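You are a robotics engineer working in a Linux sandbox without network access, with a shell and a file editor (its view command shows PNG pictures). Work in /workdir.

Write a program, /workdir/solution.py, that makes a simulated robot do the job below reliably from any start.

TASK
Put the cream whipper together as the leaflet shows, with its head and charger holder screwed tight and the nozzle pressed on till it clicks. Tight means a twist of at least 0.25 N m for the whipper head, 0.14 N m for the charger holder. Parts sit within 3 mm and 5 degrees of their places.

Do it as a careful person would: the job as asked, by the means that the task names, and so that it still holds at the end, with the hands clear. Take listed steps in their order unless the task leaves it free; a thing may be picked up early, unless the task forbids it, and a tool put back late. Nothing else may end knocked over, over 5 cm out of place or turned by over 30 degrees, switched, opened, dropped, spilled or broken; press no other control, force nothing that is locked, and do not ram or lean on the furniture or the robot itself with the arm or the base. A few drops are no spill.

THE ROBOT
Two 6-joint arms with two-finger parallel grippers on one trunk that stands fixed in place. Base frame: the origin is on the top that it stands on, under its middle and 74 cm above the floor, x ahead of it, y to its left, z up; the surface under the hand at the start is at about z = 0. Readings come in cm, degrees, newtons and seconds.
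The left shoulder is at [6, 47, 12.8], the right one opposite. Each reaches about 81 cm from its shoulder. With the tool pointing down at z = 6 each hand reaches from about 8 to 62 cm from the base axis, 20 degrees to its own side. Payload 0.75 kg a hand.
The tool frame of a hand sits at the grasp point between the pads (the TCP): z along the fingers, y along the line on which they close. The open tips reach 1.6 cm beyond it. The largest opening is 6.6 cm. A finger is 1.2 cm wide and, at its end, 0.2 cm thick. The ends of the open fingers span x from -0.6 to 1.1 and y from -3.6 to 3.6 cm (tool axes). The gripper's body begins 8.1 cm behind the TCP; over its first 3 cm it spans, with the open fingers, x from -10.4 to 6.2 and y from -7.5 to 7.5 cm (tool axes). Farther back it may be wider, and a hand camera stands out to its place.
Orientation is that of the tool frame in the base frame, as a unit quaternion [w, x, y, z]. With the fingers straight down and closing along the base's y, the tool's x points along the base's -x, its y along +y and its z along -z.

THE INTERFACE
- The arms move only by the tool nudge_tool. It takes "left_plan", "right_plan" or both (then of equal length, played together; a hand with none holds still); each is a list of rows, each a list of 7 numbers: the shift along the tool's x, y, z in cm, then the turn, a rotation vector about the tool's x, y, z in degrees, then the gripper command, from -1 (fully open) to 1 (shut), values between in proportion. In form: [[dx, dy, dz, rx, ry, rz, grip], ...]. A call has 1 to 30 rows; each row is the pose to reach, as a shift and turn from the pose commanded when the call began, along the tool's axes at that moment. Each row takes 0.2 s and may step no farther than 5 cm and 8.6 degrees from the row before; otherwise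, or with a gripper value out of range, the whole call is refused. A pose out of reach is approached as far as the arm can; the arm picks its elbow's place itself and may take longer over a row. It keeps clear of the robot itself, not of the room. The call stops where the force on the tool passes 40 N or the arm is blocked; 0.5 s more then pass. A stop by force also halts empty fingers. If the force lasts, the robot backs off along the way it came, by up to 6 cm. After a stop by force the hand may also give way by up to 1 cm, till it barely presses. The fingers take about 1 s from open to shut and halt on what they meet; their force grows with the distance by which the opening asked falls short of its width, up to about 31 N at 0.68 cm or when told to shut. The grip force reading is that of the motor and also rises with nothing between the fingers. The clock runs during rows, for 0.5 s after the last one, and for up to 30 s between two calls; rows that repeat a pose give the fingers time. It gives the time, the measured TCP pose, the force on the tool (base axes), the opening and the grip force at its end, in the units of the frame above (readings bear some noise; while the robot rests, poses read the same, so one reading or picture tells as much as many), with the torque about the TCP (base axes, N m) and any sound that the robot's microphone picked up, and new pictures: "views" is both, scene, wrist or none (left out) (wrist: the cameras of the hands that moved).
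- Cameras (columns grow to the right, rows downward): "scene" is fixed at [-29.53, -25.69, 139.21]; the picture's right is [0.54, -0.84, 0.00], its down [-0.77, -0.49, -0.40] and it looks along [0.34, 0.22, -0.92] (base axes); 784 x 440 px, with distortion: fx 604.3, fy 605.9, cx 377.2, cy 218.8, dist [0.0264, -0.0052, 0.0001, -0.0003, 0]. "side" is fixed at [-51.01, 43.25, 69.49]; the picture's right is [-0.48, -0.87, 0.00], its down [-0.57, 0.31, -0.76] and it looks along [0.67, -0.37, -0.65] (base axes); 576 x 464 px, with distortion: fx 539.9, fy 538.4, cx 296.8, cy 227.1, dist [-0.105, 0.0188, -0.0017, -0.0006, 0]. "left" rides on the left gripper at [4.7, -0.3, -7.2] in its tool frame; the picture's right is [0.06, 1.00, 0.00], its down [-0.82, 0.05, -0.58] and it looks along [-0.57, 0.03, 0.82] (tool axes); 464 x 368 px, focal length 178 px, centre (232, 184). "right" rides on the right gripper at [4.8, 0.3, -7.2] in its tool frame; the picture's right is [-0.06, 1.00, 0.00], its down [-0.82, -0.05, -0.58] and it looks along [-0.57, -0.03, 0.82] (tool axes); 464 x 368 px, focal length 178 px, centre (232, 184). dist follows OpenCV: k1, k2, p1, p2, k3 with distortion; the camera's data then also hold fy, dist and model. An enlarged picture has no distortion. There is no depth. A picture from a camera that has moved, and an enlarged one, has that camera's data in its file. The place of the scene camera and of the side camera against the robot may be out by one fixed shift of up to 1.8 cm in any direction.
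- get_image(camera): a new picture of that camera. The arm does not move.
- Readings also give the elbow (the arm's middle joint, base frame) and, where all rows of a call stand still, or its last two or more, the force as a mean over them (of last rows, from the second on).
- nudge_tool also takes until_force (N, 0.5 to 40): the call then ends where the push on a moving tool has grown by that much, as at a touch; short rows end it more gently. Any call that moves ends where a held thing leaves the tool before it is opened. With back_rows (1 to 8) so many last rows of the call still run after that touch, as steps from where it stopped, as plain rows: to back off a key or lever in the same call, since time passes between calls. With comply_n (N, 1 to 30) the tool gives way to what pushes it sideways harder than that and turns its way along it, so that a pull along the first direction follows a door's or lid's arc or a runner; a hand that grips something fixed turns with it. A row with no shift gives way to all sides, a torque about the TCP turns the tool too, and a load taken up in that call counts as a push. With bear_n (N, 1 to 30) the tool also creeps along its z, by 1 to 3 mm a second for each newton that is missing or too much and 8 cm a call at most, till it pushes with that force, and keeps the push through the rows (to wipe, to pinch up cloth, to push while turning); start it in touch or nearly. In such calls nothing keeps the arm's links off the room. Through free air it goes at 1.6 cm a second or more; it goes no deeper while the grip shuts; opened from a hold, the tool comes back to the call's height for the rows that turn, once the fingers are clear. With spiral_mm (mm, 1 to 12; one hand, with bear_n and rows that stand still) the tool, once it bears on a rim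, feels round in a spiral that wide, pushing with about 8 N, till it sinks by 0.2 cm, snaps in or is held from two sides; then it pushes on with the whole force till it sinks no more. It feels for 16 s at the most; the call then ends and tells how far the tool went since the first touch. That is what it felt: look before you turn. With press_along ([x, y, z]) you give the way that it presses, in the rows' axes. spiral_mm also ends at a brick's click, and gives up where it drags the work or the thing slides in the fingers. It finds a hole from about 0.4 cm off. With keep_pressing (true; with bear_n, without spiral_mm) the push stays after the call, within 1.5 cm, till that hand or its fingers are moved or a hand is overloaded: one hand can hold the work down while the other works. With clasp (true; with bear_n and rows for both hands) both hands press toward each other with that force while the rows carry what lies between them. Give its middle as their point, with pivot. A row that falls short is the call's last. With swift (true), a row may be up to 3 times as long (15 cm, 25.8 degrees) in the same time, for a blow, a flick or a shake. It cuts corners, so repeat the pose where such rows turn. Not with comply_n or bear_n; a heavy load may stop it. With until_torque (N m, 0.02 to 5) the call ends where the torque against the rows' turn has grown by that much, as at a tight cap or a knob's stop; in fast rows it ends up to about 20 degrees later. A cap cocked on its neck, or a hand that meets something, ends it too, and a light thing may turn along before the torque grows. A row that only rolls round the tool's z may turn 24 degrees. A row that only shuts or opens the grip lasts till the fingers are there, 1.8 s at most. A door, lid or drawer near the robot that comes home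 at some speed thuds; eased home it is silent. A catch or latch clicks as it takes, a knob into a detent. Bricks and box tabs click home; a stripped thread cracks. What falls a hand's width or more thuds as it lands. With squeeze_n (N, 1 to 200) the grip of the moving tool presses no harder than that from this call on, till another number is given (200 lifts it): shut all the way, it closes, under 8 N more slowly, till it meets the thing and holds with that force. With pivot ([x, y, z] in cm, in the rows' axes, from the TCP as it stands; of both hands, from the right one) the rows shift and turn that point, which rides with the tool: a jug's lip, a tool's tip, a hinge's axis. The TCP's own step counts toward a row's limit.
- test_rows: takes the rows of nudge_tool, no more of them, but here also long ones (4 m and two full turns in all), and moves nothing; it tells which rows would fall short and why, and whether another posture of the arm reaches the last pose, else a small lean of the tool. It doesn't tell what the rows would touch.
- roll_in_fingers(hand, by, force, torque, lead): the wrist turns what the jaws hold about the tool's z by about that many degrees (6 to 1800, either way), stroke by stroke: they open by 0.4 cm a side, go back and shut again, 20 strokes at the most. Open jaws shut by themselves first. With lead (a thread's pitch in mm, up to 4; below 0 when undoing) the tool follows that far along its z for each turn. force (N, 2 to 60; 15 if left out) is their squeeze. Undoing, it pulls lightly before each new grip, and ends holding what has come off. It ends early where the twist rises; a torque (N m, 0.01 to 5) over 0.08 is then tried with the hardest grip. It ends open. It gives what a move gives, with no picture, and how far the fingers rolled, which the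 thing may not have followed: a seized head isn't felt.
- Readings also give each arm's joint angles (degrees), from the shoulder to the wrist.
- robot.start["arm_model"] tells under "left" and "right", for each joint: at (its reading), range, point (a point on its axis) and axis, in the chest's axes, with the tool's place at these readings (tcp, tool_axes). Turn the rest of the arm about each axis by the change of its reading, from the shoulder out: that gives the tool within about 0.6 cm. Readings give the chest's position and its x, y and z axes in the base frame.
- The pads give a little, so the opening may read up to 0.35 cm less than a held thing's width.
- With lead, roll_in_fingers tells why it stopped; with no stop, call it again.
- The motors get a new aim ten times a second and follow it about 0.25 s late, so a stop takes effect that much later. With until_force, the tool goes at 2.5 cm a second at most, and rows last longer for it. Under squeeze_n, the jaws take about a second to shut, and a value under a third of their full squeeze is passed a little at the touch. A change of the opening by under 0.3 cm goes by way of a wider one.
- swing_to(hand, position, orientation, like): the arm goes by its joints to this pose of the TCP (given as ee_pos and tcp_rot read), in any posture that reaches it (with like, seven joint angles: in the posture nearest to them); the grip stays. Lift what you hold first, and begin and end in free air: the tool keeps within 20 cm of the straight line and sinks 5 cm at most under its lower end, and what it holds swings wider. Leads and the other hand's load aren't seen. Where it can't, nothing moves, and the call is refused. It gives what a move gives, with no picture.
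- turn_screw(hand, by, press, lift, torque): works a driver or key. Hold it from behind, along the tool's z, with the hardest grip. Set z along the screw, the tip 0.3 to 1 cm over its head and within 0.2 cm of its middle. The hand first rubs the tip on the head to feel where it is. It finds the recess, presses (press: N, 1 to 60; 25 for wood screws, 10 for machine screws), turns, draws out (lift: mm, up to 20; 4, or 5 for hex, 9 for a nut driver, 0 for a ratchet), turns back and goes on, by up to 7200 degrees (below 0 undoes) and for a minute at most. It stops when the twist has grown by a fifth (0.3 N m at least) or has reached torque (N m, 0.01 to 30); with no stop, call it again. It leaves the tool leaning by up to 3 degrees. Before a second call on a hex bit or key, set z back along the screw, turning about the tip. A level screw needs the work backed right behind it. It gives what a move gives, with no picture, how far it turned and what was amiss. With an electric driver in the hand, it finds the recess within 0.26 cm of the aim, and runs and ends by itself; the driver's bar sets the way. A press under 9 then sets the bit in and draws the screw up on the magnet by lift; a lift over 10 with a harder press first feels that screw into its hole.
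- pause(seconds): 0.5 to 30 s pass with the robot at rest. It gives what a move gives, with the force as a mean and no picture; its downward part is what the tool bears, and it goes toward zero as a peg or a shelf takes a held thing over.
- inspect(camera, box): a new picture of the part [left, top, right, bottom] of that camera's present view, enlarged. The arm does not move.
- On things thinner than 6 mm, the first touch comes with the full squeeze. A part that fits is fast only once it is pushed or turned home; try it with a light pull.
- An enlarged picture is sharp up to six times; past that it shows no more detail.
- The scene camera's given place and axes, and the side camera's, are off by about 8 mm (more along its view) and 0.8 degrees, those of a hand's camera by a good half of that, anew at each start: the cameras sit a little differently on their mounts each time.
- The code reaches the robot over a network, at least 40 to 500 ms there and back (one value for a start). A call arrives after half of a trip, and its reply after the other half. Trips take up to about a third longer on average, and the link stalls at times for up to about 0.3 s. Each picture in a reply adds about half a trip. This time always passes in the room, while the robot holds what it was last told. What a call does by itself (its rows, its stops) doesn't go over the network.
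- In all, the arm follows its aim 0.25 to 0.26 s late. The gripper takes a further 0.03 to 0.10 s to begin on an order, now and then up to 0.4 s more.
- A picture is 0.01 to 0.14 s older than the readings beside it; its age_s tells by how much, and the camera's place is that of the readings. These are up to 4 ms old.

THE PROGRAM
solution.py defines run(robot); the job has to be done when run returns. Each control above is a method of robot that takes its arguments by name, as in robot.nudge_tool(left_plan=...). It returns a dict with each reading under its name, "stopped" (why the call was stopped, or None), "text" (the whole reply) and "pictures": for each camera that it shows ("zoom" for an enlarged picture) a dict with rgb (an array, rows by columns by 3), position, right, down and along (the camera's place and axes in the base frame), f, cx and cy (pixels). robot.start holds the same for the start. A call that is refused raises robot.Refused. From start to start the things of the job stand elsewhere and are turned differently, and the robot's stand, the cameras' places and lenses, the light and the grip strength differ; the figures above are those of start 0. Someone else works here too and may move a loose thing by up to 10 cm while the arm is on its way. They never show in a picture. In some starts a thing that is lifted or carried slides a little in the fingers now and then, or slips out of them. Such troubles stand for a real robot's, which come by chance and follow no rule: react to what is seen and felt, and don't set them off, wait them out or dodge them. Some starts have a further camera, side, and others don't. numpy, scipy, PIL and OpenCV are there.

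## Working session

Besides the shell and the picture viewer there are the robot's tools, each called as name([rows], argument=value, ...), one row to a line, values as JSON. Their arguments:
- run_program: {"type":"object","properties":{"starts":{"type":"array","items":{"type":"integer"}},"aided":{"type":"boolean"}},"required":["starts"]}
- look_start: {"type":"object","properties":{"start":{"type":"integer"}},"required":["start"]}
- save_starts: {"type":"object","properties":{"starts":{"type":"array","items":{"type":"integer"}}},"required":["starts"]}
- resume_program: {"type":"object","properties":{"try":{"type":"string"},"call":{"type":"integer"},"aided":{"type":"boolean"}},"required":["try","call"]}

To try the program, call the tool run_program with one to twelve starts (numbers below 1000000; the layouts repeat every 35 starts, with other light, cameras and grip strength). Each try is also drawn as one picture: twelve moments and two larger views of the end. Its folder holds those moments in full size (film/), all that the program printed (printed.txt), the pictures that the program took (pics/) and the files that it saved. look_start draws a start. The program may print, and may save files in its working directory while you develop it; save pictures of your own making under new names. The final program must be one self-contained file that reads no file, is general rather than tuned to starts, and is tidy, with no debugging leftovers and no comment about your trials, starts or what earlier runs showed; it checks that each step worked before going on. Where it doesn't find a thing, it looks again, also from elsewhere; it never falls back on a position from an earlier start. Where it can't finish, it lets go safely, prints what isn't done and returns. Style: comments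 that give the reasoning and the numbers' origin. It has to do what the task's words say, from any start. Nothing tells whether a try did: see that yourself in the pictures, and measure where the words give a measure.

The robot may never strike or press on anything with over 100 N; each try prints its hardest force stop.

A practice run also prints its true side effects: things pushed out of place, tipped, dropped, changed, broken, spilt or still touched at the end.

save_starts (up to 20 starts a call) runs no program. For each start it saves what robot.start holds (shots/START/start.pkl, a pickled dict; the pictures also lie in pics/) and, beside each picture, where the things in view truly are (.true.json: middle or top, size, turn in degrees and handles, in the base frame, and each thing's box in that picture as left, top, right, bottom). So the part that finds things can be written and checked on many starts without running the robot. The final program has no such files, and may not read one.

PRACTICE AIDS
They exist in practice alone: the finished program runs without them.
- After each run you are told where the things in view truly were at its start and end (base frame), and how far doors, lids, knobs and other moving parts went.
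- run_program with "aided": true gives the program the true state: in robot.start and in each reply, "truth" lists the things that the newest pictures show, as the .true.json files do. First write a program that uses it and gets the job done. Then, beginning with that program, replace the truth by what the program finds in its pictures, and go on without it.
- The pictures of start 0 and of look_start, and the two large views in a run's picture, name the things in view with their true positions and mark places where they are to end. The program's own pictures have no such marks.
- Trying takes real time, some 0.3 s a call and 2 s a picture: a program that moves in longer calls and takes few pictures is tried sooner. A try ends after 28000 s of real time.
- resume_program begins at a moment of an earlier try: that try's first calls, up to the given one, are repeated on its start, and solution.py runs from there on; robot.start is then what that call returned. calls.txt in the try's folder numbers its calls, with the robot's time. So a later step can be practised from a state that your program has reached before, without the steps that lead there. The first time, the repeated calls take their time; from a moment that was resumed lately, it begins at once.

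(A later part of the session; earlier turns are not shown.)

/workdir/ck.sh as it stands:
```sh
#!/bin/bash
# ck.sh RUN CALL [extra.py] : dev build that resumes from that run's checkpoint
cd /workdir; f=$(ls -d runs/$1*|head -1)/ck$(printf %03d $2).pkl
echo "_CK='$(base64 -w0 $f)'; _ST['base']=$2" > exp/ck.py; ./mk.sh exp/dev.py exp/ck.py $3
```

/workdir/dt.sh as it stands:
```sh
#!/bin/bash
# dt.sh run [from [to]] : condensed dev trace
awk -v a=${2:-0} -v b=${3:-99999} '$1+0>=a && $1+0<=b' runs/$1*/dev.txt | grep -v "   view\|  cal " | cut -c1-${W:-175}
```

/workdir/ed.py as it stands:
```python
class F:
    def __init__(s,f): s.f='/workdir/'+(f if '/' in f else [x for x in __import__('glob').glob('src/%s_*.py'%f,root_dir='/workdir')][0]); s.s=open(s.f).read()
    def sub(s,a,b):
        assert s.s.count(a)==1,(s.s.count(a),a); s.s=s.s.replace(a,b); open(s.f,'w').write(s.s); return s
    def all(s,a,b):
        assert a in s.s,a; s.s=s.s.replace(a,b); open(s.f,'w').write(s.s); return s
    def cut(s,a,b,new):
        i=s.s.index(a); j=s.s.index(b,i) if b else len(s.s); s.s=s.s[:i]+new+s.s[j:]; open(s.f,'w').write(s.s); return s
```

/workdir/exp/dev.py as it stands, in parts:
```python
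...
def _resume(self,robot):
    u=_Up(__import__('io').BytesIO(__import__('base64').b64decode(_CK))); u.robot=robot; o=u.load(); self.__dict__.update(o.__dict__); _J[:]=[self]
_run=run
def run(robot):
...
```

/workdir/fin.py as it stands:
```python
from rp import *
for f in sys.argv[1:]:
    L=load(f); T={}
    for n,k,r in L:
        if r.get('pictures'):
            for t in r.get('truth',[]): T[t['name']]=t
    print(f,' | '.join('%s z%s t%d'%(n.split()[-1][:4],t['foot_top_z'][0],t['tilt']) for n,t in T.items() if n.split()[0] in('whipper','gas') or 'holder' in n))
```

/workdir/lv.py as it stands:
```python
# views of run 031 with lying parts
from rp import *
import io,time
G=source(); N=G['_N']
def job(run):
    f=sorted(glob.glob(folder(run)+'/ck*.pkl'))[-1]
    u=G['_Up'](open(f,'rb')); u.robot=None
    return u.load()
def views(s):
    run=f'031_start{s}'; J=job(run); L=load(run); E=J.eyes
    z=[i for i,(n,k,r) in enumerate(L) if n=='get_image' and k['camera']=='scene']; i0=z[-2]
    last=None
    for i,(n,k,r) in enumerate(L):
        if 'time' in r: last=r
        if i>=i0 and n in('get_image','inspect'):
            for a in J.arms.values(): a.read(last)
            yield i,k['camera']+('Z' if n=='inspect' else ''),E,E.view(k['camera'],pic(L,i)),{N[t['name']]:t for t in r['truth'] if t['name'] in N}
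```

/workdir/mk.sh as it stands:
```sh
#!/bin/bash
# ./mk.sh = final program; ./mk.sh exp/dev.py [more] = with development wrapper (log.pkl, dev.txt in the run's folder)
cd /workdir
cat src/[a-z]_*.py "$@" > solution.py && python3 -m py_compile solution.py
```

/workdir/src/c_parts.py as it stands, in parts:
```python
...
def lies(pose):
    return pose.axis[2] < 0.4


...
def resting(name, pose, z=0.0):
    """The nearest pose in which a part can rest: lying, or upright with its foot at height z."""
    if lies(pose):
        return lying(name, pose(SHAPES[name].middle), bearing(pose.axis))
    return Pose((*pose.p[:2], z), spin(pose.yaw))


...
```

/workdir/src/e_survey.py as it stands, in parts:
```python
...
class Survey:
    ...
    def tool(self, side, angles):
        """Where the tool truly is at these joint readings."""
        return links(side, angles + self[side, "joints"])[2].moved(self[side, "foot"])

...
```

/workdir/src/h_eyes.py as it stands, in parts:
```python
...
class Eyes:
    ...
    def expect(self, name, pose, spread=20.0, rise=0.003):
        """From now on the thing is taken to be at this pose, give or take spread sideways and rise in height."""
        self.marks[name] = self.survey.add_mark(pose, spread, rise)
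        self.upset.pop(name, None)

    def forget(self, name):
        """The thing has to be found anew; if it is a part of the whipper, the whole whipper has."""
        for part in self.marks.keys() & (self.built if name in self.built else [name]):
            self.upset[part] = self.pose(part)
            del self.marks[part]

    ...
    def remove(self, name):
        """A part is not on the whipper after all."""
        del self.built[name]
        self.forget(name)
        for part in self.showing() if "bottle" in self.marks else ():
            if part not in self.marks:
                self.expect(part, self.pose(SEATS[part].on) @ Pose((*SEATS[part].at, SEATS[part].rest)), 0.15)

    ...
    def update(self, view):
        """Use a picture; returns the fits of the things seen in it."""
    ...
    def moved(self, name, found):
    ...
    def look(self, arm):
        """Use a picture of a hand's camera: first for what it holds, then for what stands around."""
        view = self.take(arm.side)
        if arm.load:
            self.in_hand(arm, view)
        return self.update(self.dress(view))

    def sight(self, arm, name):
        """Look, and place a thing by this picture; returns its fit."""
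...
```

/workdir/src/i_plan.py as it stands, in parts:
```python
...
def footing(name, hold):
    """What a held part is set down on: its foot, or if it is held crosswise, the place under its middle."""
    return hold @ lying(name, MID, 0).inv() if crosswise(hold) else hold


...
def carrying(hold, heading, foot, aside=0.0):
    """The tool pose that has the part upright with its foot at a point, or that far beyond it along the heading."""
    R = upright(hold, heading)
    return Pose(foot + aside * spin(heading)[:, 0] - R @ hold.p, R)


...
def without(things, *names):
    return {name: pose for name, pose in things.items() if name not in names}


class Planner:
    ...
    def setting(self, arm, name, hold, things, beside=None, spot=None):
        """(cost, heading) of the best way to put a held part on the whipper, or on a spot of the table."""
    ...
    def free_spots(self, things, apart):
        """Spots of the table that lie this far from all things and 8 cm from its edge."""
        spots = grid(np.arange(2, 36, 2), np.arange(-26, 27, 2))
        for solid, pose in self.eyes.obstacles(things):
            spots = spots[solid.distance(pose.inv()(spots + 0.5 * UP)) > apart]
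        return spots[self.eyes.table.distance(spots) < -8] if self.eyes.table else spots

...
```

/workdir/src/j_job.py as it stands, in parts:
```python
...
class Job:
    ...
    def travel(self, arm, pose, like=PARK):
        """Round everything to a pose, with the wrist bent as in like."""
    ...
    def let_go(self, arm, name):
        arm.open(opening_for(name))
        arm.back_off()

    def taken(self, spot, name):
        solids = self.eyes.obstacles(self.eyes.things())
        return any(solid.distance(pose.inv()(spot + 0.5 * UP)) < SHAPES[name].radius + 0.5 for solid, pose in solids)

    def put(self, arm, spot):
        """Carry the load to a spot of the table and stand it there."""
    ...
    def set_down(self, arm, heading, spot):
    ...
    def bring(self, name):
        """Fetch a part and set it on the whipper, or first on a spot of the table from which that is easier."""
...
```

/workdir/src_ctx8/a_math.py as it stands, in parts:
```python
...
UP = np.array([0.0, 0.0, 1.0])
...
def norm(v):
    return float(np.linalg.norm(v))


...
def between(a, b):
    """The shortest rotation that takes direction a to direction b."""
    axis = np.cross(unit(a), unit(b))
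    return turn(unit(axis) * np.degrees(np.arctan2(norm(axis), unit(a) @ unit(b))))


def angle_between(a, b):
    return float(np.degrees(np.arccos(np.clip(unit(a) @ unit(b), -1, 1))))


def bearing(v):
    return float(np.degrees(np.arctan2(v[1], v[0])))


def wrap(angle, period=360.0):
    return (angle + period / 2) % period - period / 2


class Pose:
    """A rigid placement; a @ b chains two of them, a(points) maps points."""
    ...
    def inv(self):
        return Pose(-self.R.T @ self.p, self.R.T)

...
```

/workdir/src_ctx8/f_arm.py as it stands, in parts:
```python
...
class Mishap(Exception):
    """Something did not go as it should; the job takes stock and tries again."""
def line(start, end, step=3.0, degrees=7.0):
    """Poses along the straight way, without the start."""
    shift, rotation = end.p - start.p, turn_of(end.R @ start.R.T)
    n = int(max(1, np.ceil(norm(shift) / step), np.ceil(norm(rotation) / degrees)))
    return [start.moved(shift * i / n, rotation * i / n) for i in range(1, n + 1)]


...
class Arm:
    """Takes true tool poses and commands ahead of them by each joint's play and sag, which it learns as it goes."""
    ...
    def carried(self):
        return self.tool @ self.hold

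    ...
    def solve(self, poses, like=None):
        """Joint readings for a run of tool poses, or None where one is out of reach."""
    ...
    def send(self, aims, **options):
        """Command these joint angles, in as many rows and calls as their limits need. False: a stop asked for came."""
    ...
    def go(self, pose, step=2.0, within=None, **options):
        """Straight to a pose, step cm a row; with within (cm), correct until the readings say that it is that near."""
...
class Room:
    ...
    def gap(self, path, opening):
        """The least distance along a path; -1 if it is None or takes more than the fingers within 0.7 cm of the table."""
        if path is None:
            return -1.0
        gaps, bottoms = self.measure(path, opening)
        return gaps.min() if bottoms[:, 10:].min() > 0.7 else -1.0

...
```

```bash
cd /workdir && cat > e8.py <<'E'
from ed import F
j=F('j')
j.sub('''            eyes.sight(arm, name)
            room = self.plan.room(arm, without(eyes.things(), name))
            if (norm(eyes.pose(name).p - planned.p) > 1.5 or room.gap(arm.solve(line(arm.tool, tool())), arm.width) < 0.2
                    or name == "head" and abs(wrap(eyes.pose(name).yaw - planned.yaw)) > 10):
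''','''            if lies(planned):  # the view is mostly too flat to place it, but the pads will roll it into line
                eyes.look(arm)
            else:
                eyes.sight(arm, name)
            room, change = self.plan.room(arm, without(eyes.things(), name)), planned.inv() @ eyes.pose(name)
            if (norm(change.p) > 1.5 or room.gap(arm.solve(line(arm.tool, tool())), arm.width) < 0.2
                    or angle_between(change.axis, UP) > 10 or name == "head" and abs(change.yaw) > 10):
''')
j.sub('''        arm.hold = hold.moved((0, -hold(grip.height * UP)[1], 0))  # the pads have centred it
''','''        square, pinch = between(hold.axis, hold.axis * (1, 0, 1)) @ hold.R, hold(grip.height * UP) * (1, 0, 1)
        arm.hold = Pose(pinch, square) @ Pose(-grip.height * UP)  # the pads have centred and squared it
''')
j.sub('''        self.travel(arm, carrying(arm.hold, heading, spot + 10 * UP))''','''        self.travel(arm, carrying(footing(arm.load, arm.hold), heading, spot + 10 * UP))''')
j.sub('"""Carry the load to a spot of the table and stand it there."""','"""Carry the load to a spot of the table and set it down there."""')
j.cut('    def set_down(self','    def bring(self','''    def set_down(self, arm, heading, spot):
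        name, eyes, foot = arm.load, self.eyes, footing(arm.load, arm.hold)
        arm.go(carrying(foot, heading, spot + np.clip(arm.tool(foot.p)[2], 0.3, 1.2) * UP), step=1.5)
        for _ in range(3):  # the joints' friction may leave it hanging a little above the table
            arm.go(carrying(foot, heading, spot - 0.15 * UP), step=0.3)
            if arm.tool(foot.p)[2] < 0.08:
                break
        eyes.expect(name, resting(name, arm.carried), 0.2)
        self.let_go(arm, name)
        if lies(eyes.pose(name)):
            eyes.forget(name)  # it may roll
        else:
            eyes.sight(arm, name)

    def stow(self, arm):
        """Set the load on the table: straight below if it is still low, else on a free spot nearby."""
        foot, things = arm.tool @ footing(arm.load, arm.hold), self.eyes.things()
        if foot.p[2] < 4 and angle_between(foot.axis, UP) < 30 and not self.taken(foot.p * (1, 1, 0), arm.load):
            return self.set_down(arm, bearing(arm.tool.R[:, 1]) - 90, foot.p * (1, 1, 0))
        spots = sorted(self.plan.free_spots(things, 6), key=lambda spot: norm(spot - foot.p))[:60:3]
        if not spots:
            raise Mishap(f"there is no spot for the {arm.load}")
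        self.put(arm, min(spots, key=lambda spot: self.plan.setting(arm, arm.load, arm.hold, things, spot=spot)[0]
                          + norm(spot - foot.p) / 10))

''')
j.sub('''        """Free the hands from whatever they touch, keeping a part that is still held."""
''','''        """Free the hands from whatever they touch, keeping a part that is still held."""
        for name, pose in self.eyes.things().items():
            if lies(pose):  # it rolls at a touch
                self.eyes.forget(name)
''')
h=F('h')
h.sub('''        loose = [0.12, 0.005, 0.03, 0.03, 0.3] if fresh else [0.02, 0.005, 0.25, 0.03, 0.6]
''','''        loose = [0.12, 0.005, 0.25 if lies(arm.carried) else 0.03, 0.03, 0.3] if fresh else [0.02, 0.005, 0.25, 0.03, 0.6]
''')
E
python3 e8.py; cat > exp/inject.py <<'E'

# fault injection (practice only): open the fingers in mid-carry, once for each of the named parts
_DROP=['charger','holder','nozzle']
_sw=Arm.swing
def _sw2(self,stops):
    if self.load in _DROP and not lies(self.carried) and self.carried.p[2]>8:
        _DROP.remove(self.load); n=self.load
        mid=(self.angles+stops[0])/2 if len(stops)==1 else stops[0]
        _sw(self,[mid]); self.grip=-1; self.load=None; self.send([self.aim]*3)
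        raise Mishap('INJECTED drop of '+n)
    _sw(self,stops)
Arm.swing=_sw2
E
./mk.sh exp/dev.py exp/inject.py; ls runs/030_start19 runs/030_start13| grep ck | tr '\n' ' '; grep ADVANCE runs/030_start19/dev.txt
```

```text
ck000.pkl ck017.pkl ck044.pkl ck080.pkl ck122.pkl ck241.pkl ck276.pkl ck315.pkl ck397.pkl ck426.pkl ck000.pkl ck017.pkl ck043.pkl ck073.pkl ck203.pkl ck235.pkl ck286.pkl ck371.pkl ck407.pkl   0    0 ADVANCE ('gasket', 'in')
 17   61 ADVANCE ('gasket', 'in')
 17   61 ADVANCE ('gasket', 'in')
 43  118 ADVANCE ('head', 'on')
 73  152 ADVANCE ('head', 'tight')
203  366 ADVANCE ('charger', 'in')
235  406 ADVANCE ('holder', 'on')
286  483 ADVANCE ('holder', 'tight')
371  646 ADVANCE ('nozzle', 'home')
407  726 ADVANCE ('nozzle', 'home')
```

```bash
cd /workdir && python3 - <<'E'
from ed import F
F('exp/dev.py').sub("self.__dict__.update(o.__dict__); _J[:]=[self]","self.__dict__.update(o.__dict__); _J[:]=[self]\n    S=self.eyes.survey; S.__dict__.setdefault('attitudes',{k:np.eye(3) for k in S.index if isinstance(k,int)})")
E
./ck.sh 030_start19 203 exp/inject.py; sed -n 200,206p runs/030_start19/calls.txt | cut -c1-120
```

```text
200 363.4 s nudge_tool
201 364.4 s nudge_tool
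202 365.7 s nudge_tool
203 365.8 s get_image
204 371.4 s nudge_tool
205 372.6 s nudge_tool
206 373.3 s nudge_tool
```

resume_program(try="030_start19", call=203, aided=true)

```text
start 19: the program ran to its end; ended at 1072 s after 405 calls; force stops 0; side effects: none; picture: runs/032_start19/film.png
truly, at the start (base frame, cm): whipper bottle middle [23.7, -16.0, 6.7], turned 8.0 degrees; whipper gasket middle [27.5, -25.3, 0.6], turned -169.0 degrees; gas charger middle [6.9, -15.5, 3.3], turned -106.0 degrees; whipper head middle [34.5, -13.7, 2.2], turned -51.0 degrees; charger holder middle [26.6, 2.3, 3.6], turned -175.0 degrees; whipper nozzle middle [3.0, 7.4, 2.2], turned 106.0 degrees; charger block middle [11.0, -30.0, 1.6], turned 96.0 degrees
truly, at the end (base frame, cm): whipper bottle middle [23.8, -16.8, 6.7], turned 8.0 degrees; whipper gasket middle [23.7, -16.8, 13.4], turned -81.0 degrees; gas charger middle [24.8, -17.7, 18.1], turned -164.0 degrees; whipper head middle [24.2, -16.3, 14.1], turned -43.0 degrees; charger holder middle [24.8, -17.7, 18.7], turned 78.0 degrees; whipper nozzle middle [22.5, -15.6, 17.1], turned 31.0 degrees; charger block middle [11.0, -30.0, 1.6], turned 96.0 degrees
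16: INJECTED drop of charger
77: INJECTED drop of holder
83: the holder lies on its side
272: INJECTED drop of nozzle
279: the nozzle lies on its side
305: the nozzle lies on its side
397: the nozzle leans by 2.8 degrees
405: the whipper is together
cpu 71 calls 406 time 1072
```

```bash
cd /workdir; ./dt.sh 032 0 135 | grep -v "sight head\|stroke" | cut -c1-160; ./dt.sh 032 260 405 | grep -v "stroke\|press" | cut -c1-160; python3 fin.py 032_start19
```

```text
  0  366 ADVANCE ('charger', 'in')
  0  366 >> pick charger right lean 0 cost 0.4
  4  373   sight charger 0.91 [-0.07 -0.28] fit-mark [ 0.05 -0.01  0.08] tilt 0.3 true z [0.0, 6.5]
  7  376   sight charger 0.91 [-0.13 -0.31] fit-mark [ 0.05 -0.01  0.15] tilt 0.2 true z [0.0, 6.5]
 11  380   hand charger 0.66/0.71 pinch [ 0.36 -0.    1.25] axis [ 0.  0. -1.] w 1.61 err [-0.09 -0.29  0.09] tilt 0.3/0
 13  381   hand charger 0.70/0.73 pinch [ 0.39 -0.    1.21] axis [ 0.  0. -1.] w 1.61 err [-0.1  -0.28  0.05] tilt 0.4/0
 14  383 >> mount right charger
 16  388 REPLY ['heard: thud']
 16  388 PRINT INJECTED drop of charger
 16  388 >> regroup
 17  388 ADVANCE ('charger', 'in')
 17  388 >> seek charger head
 17  388 >> release
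 26  413 ADVANCE ('charger', 'in')
 26  413 >> pick charger right lean 0 cost 0.1
 31  425   sight charger 0.87 [-0.06 -0.21] fit-mark [-0.   -0.03  0.11] tilt 0.2 true z [0.0, 6.5]
 34  429   sight charger 0.83 [-0.06 -0.22] fit-mark [ 0.   -0.05  0.16] tilt 0.0 true z [0.0, 6.5]
 40  434   hand charger 0.58/0.63 pinch [ 0.29 -0.    1.33] axis [-0.  0. -1.] w 1.65 err [-0.09 -0.19 -0.03] tilt 0.3/0
 42  436   hand charger 0.65/0.70 pinch [ 0.32 -0.    1.3 ] axis [-0.01  0.   -1.  ] w 1.65 err [-0.1  -0.2   0.03] tilt 0.6/1
 43  438 >> mount right charger
 44  444   TRUE charger in right moved [-0.04  0.36 -0.06] tilt 1
 45  444   hand charger 0.72/0.75 pinch [ 0.35 -0.01  1.25] axis [-0.  0. -1.] w 1.65 err [ 0.01 -0.48  0.01] tilt 0.2/1
 47  446   hand charger 0.76/0.78 pinch [ 0.38 -0.01  1.21] axis [ 0.  0. -1.] w 1.65 err [-0.01 -0.49  0.04] tilt 0.5/1
 58  457   short 0.06
 58  457 ADVANCE ('holder', 'on')
 58  457 >> pick holder right lean 0 cost 0.1
 62  464   sight holder 0.86 [ 0.2  -0.44] fit-mark [ 0.02  0.03 -0.04] tilt 0.2 true z [0.0, 7.2]
 66  468   sight holder 0.77 [ 0.2  -0.47] fit-mark [ 0.01  0.02 -0.03] tilt 0.2 true z [0.0, 7.2]
 72  474   hand holder 0.62/0.60 pinch [ 0.35 -0.    1.47] axis [ 0.01 -0.   -1.  ] w 2.76 err [ 0.11 -0.44 -0.  ] tilt 0.3/0
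 74  475   hand holder 0.61/0.59 pinch [ 0.36 -0.01  1.47] axis [ 0.01 -0.   -1.  ] w 2.76 err [ 0.22 -0.49 -0.01] tilt 0.1/0
 75  477 >> mount right holder
 77  481 REPLY ['heard: thud']
 77  481   TRUE holder at [31.1 -5.7  1.5] moved [31.05 -6.18 -1.24] tilt 90
 77  481 PRINT INJECTED drop of holder
 77  481 >> regroup
 79  482 ADVANCE ('holder', 'on')
 79  482 >> seek holder head
 83  491 PRINT the holder lies on its side
 84  497 ADVANCE ('holder', 'on')
 84  497 >> pick holder right lean 52 cost 5.7
100  520   hand holder 0.65/0.63 pinch [ 0.33 -0.01  1.52] axis [ 0.62 -0.   -0.79] w 2.78 err [-0.02 -0.61 -0.04] tilt 90.0/90
102  521   hand holder 0.60/0.54 pinch [ 0.33 -0.01  1.51] axis [ 0.62 -0.   -0.79] w 2.78 err [-0.01 -0.59  0.  ] tilt 90.0/90
103  522 >> put right [12. -8.  0.]
104  529   TRUE holder in right moved [-0.14  0.63 -0.31] tilt 30
105  532   TRUE holder in right moved [ 0.23  0.03 -0.13] tilt 0
106  532   hand holder 0.84/0.81 pinch [ 0.34 -0.02  1.48] axis [ 0.61  0.   -0.79] w 2.78 err [ 0.08 -0.29 -0.06] tilt 0.8/0
111  539   sight holder 0.87 [ 0.04 -0.34] fit-mark [-0.01 -0.02 -0.02] tilt 0.3 true z [0.0, 7.2]
111  539 ADVANCE ('holder', 'on')
111  539 >> pick holder right lean 0 cost 0.1
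115  546   sight holder 0.87 [ 0.07 -0.4 ] fit-mark [ 0.01  0.02 -0.09] tilt 0.1 true z [0.0, 7.2]
118  549   sight holder 0.82 [-0.01 -0.27] fit-mark [-0.    0.03 -0.03] tilt 0.4 true z [0.0, 7.2]
122  553   hand holder 0.64/0.61 pinch [ 0.39 -0.01  1.32] axis [ 0.  0. -1.] w 2.79 err [ 0.04 -0.29  0.03] tilt 0.4/0
124  555   hand holder 0.65/0.60 pinch [ 0.41 -0.01  1.3 ] axis [ 0.01  0.   -1.  ] w 2.79 err [ 0.05 -0.24  0.  ] tilt 0.6/1
125  556 >> mount right holder
126  563   TRUE holder in right moved [-0.05  0.23 -0.06] tilt 0
127  563   hand holder 0.65/0.58 pinch [ 0.42 -0.02  1.28] axis [ 0.02  0.   -1.  ] w 2.79 err [ 0.05 -0.49 -0.03] tilt 0.6/0
129  564   hand holder 0.63/0.56 pinch [ 0.43 -0.02  1.27] axis [ 0.02  0.   -1.  ] w 2.79 err [ 0.09 -0.46  0.06] tilt 0.4/1
262  812   sight nozzle 0.61 [ 0.21 -0.08] fit-mark [-0.02 -0.03 -0.04] tilt 0.9 true z [0.0, 4.4]
267  817   hand nozzle 0.57/0.60 pinch [ 0.18 -0.    1.33] axis [ 0.26 -0.   -0.97] w 1.37 err [ 0.26  0.   -0.03] tilt 0.2/0
269  818   hand nozzle 0.54/0.54 pinch [ 0.16 -0.    1.36] axis [ 0.26 -0.   -0.97] w 1.37 err [ 0.25  0.01 -0.04] tilt 0.5/1
270  820 >> put left [14.  0.  0.]
272  826 REPLY ['heard: thud']
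272  826   TRUE nozzle at [13.2  0.1  0.8] moved [12.83 -0.04 -0.57] tilt 93
272  826 PRINT INJECTED drop of nozzle
272  826 >> regroup
275  829 ADVANCE ('nozzle', 'home')
275  829 >> seek nozzle head
279  838 PRINT the nozzle lies on its side
279  838 ADVANCE ('nozzle', 'home')
279  838 >> pick nozzle right lean 20 cost 13.4
292  868   hand nozzle 0.50/0.37 pinch [ 0.37 -0.    1.34] axis [ 0.95 -0.   -0.31] w 1.38 err [ 0.03 -0.4   0.03] tilt 92.4/93
294  869   hand nozzle 0.46/0.47 pinch [ 0.39 -0.01  1.33] axis [ 0.95 -0.   -0.31] w 1.38 err [ 0.09 -0.43  0.07] tilt 92.7/93
295  871 >> put right [12. -8.  0.]
296  877   TRUE nozzle in right moved [ 0.08  0.43 -0.  ] tilt 93
297  877   hand nozzle 0.50/0.47 pinch [ 0.4  -0.02  1.32] axis [ 0.95 -0.   -0.31] w 1.38 err [-0.02 -0.35  0.1 ] tilt 92.7/93
301  884 ADVANCE ('nozzle', 'home')
301  884 >> seek nozzle head
305  895 PRINT the nozzle lies on its side
305  895 ADVANCE ('nozzle', 'home')
305  895 >> pick nozzle right lean 54 cost 5.8
326  933   hand nozzle 0.28/0.22 pinch [ 0.13 -0.    1.66] axis [ 0.61  0.   -0.79] w 1.35 err [ 0.19 -0.03  0.05] tilt 92.4/93
328  935   hand nozzle 0.48/0.48 pinch [ 0.4  -0.02  1.32] axis [ 0.62 -0.   -0.78] w 1.35 err [-0.01 -0.35  0.05] tilt 92.9/93
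329  937 >> put right [12. -8.  0.]
331  949   TRUE nozzle in right moved [-0.01 -0.1  -0.29] tilt 2
332  949   hand nozzle 0.55/0.56 pinch [ 0.32 -0.02  1.54] axis [ 0.62 -0.   -0.79] w 1.35 err [ 0.01 -0.31 -0.21] tilt 1.4/2
337  955   sight nozzle 0.65 [ 0.07 -0.28] fit-mark [0.   0.02 0.05] tilt 0.1 true z [0.0, 4.4]
337  955 ADVANCE ('nozzle', 'home')
337  955 >> pick nozzle right lean 0 cost 1.4
341  963   sight nozzle 0.50 [ 0.06 -0.22] fit-mark [-0.   -0.03 -0.03] tilt 0.2 true z [0.0, 4.4]
344  966   sight nozzle 0.52 [ 0.06 -0.3 ] fit-mark [-0.02 -0.04  0.07] tilt 0.4 true z [0.0, 4.4]
351  972   hand nozzle 0.37/0.35 pinch [ 0.26 -0.01  1.29] axis [ 0. -0. -1.] w 1.36 err [ 0.01 -0.2  -0.03] tilt 0.2/0
353  974   hand nozzle 0.51/0.46 pinch [ 0.27 -0.02  1.3 ] axis [-0. -0. -1.] w 1.36 err [ 0.03 -0.26 -0.05] tilt 0.5/0
354  976 >> steady
355  984   TRUE nozzle in right moved [ 0.02  0.23 -0.03] tilt 1
356  990   TRUE nozzle in right moved [ 0.07  0.19 -0.12] tilt 3
364 1008   sight bottle 0.88 [-0.   -0.39] fit-mark [ 0.  0. -0.] tilt 0.1 true z [0.0, 13.4]
366 1010   sight bottle 0.82 [ 0.01 -0.41] fit-mark [0. 0. 0.] tilt 0.0 true z [0.0, 13.4]
373 1017 >> mount right nozzle
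374 1024   TRUE charger at [ 24.8 -17.7  18.2] moved [ 0.  -0.5  0.1] tilt 0
374 1024   TRUE nozzle in right moved [-0.23 -0.67  0.09] tilt 1
376 1029   hand nozzle 0.61/0.54 pinch [ 0.28 -0.03  1.32] axis [-0.01 -0.   -1.  ] w 1.36 err [-0.09 -0.36 -0.13] tilt 1.0/1
377 1030   TRUE gasket at [ 23.7 -16.9  13.4] moved [ 0.  -0.5  0. ] tilt 0
378 1030   hand nozzle 0.60/0.54 pinch [ 0.28 -0.03  1.31] axis [-0.01 -0.   -1.  ] w 1.36 err [-0.02 -0.37 -0.07] tilt 0.5/0
378 1030   sight head 0.67 [-0.03 -0.5 ]y-2 fit-mark [ 0.01  0.01 -0.24] tilt 0.2 true z [11.9, 16.4]
381 1033   TRUE bottle at [ 23.8 -16.8   6.7] moved [ 0.1 -0.5  0. ] tilt 0
392 1044 REPLY ['heard: snap']
393 1045   TRUE nozzle in right moved [ 0.19 -0.16  0.05] tilt 2
397 1048 PRINT the nozzle leans by 2.8 degrees
397 1048   short -0.14
399 1058 >> release
405 1072 PRINT the whipper is together
032_start19 bott z0.0 t0 | gask z12.8 t0 | char z14.9 t0 | head z11.9 t0 | hold z15.1 t0 | nozz z14.9 t1
```

```bash
cd /workdir && ls && wc -l src/*.py && cat mk.sh ck.sh
```

```text
__pycache__
cal6.pkl
cams.pkl
ck.sh
dt.sh
dv.py
e1.py
e2.py
e3.py
e4.py
e5.py
e6.py
e7.py
e8.py
ed.py
exp
fin.py
hands.pkl
hands.py
lv.py
mk.sh
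mont.py
pics
rp.py
runs
shots
sights
sights.py
solution.py
src
src_ctx5
src_ctx6
src_ctx7
src_ctx8
start0
t1.py
t10.py
t11.py
t12.py
t13.py
t14.py
t15.py
t16.py
t17.py
t18.py
t19.py
t2.py
t20.py
t21.py
t22.py
t23.py
t24.py
t25.py
t26.py
t27.py
t28.py
t29.py
t3.py
t30.py
t31.py
t32.py
t33.py
t34.py
t35.py
t36.py
t37.py
t38.py
t39.py
t4.py
t40.py
t41.py
t42.py
t43.py
t44.py
t45.py
t46.py
t47.py
t48.py
t49.py
t5.py
t50.py
t51.py
t52.py
t53.py
t54.py
t55.py
t56.py
t57.py
t58.py
t6.py
t7.py
t8.py
t9.py
tr.py
v
vs.py
    91 src/a_math.py
   402 src/b_vision.py
   167 src/c_parts.py
    47 src/d_kin.py
   136 src/e_survey.py
   289 src/f_arm.py
    98 src/g_find.py
   301 src/h_eyes.py
   276 src/i_plan.py
   464 src/j_job.py
    26 src/z_run.py
  2297 total
#!/bin/bash
# ./mk.sh = final program; ./mk.sh exp/dev.py [more] = with development wrapper (log.pkl, dev.txt in the run's folder)
cd /workdir
cat src/[a-z]_*.py "$@" > solution.py && python3 -m py_compile solution.py
#!/bin/bash
# ck.sh RUN CALL [extra.py] : dev build that resumes from that run's checkpoint
cd /workdir; f=$(ls -d runs/$1*|head -1)/ck$(printf %03d $2).pkl
echo "_CK='$(base64 -w0 $f)'; _ST['base']=$2" > exp/ck.py; ./mk.sh exp/dev.py exp/ck.py $3
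```

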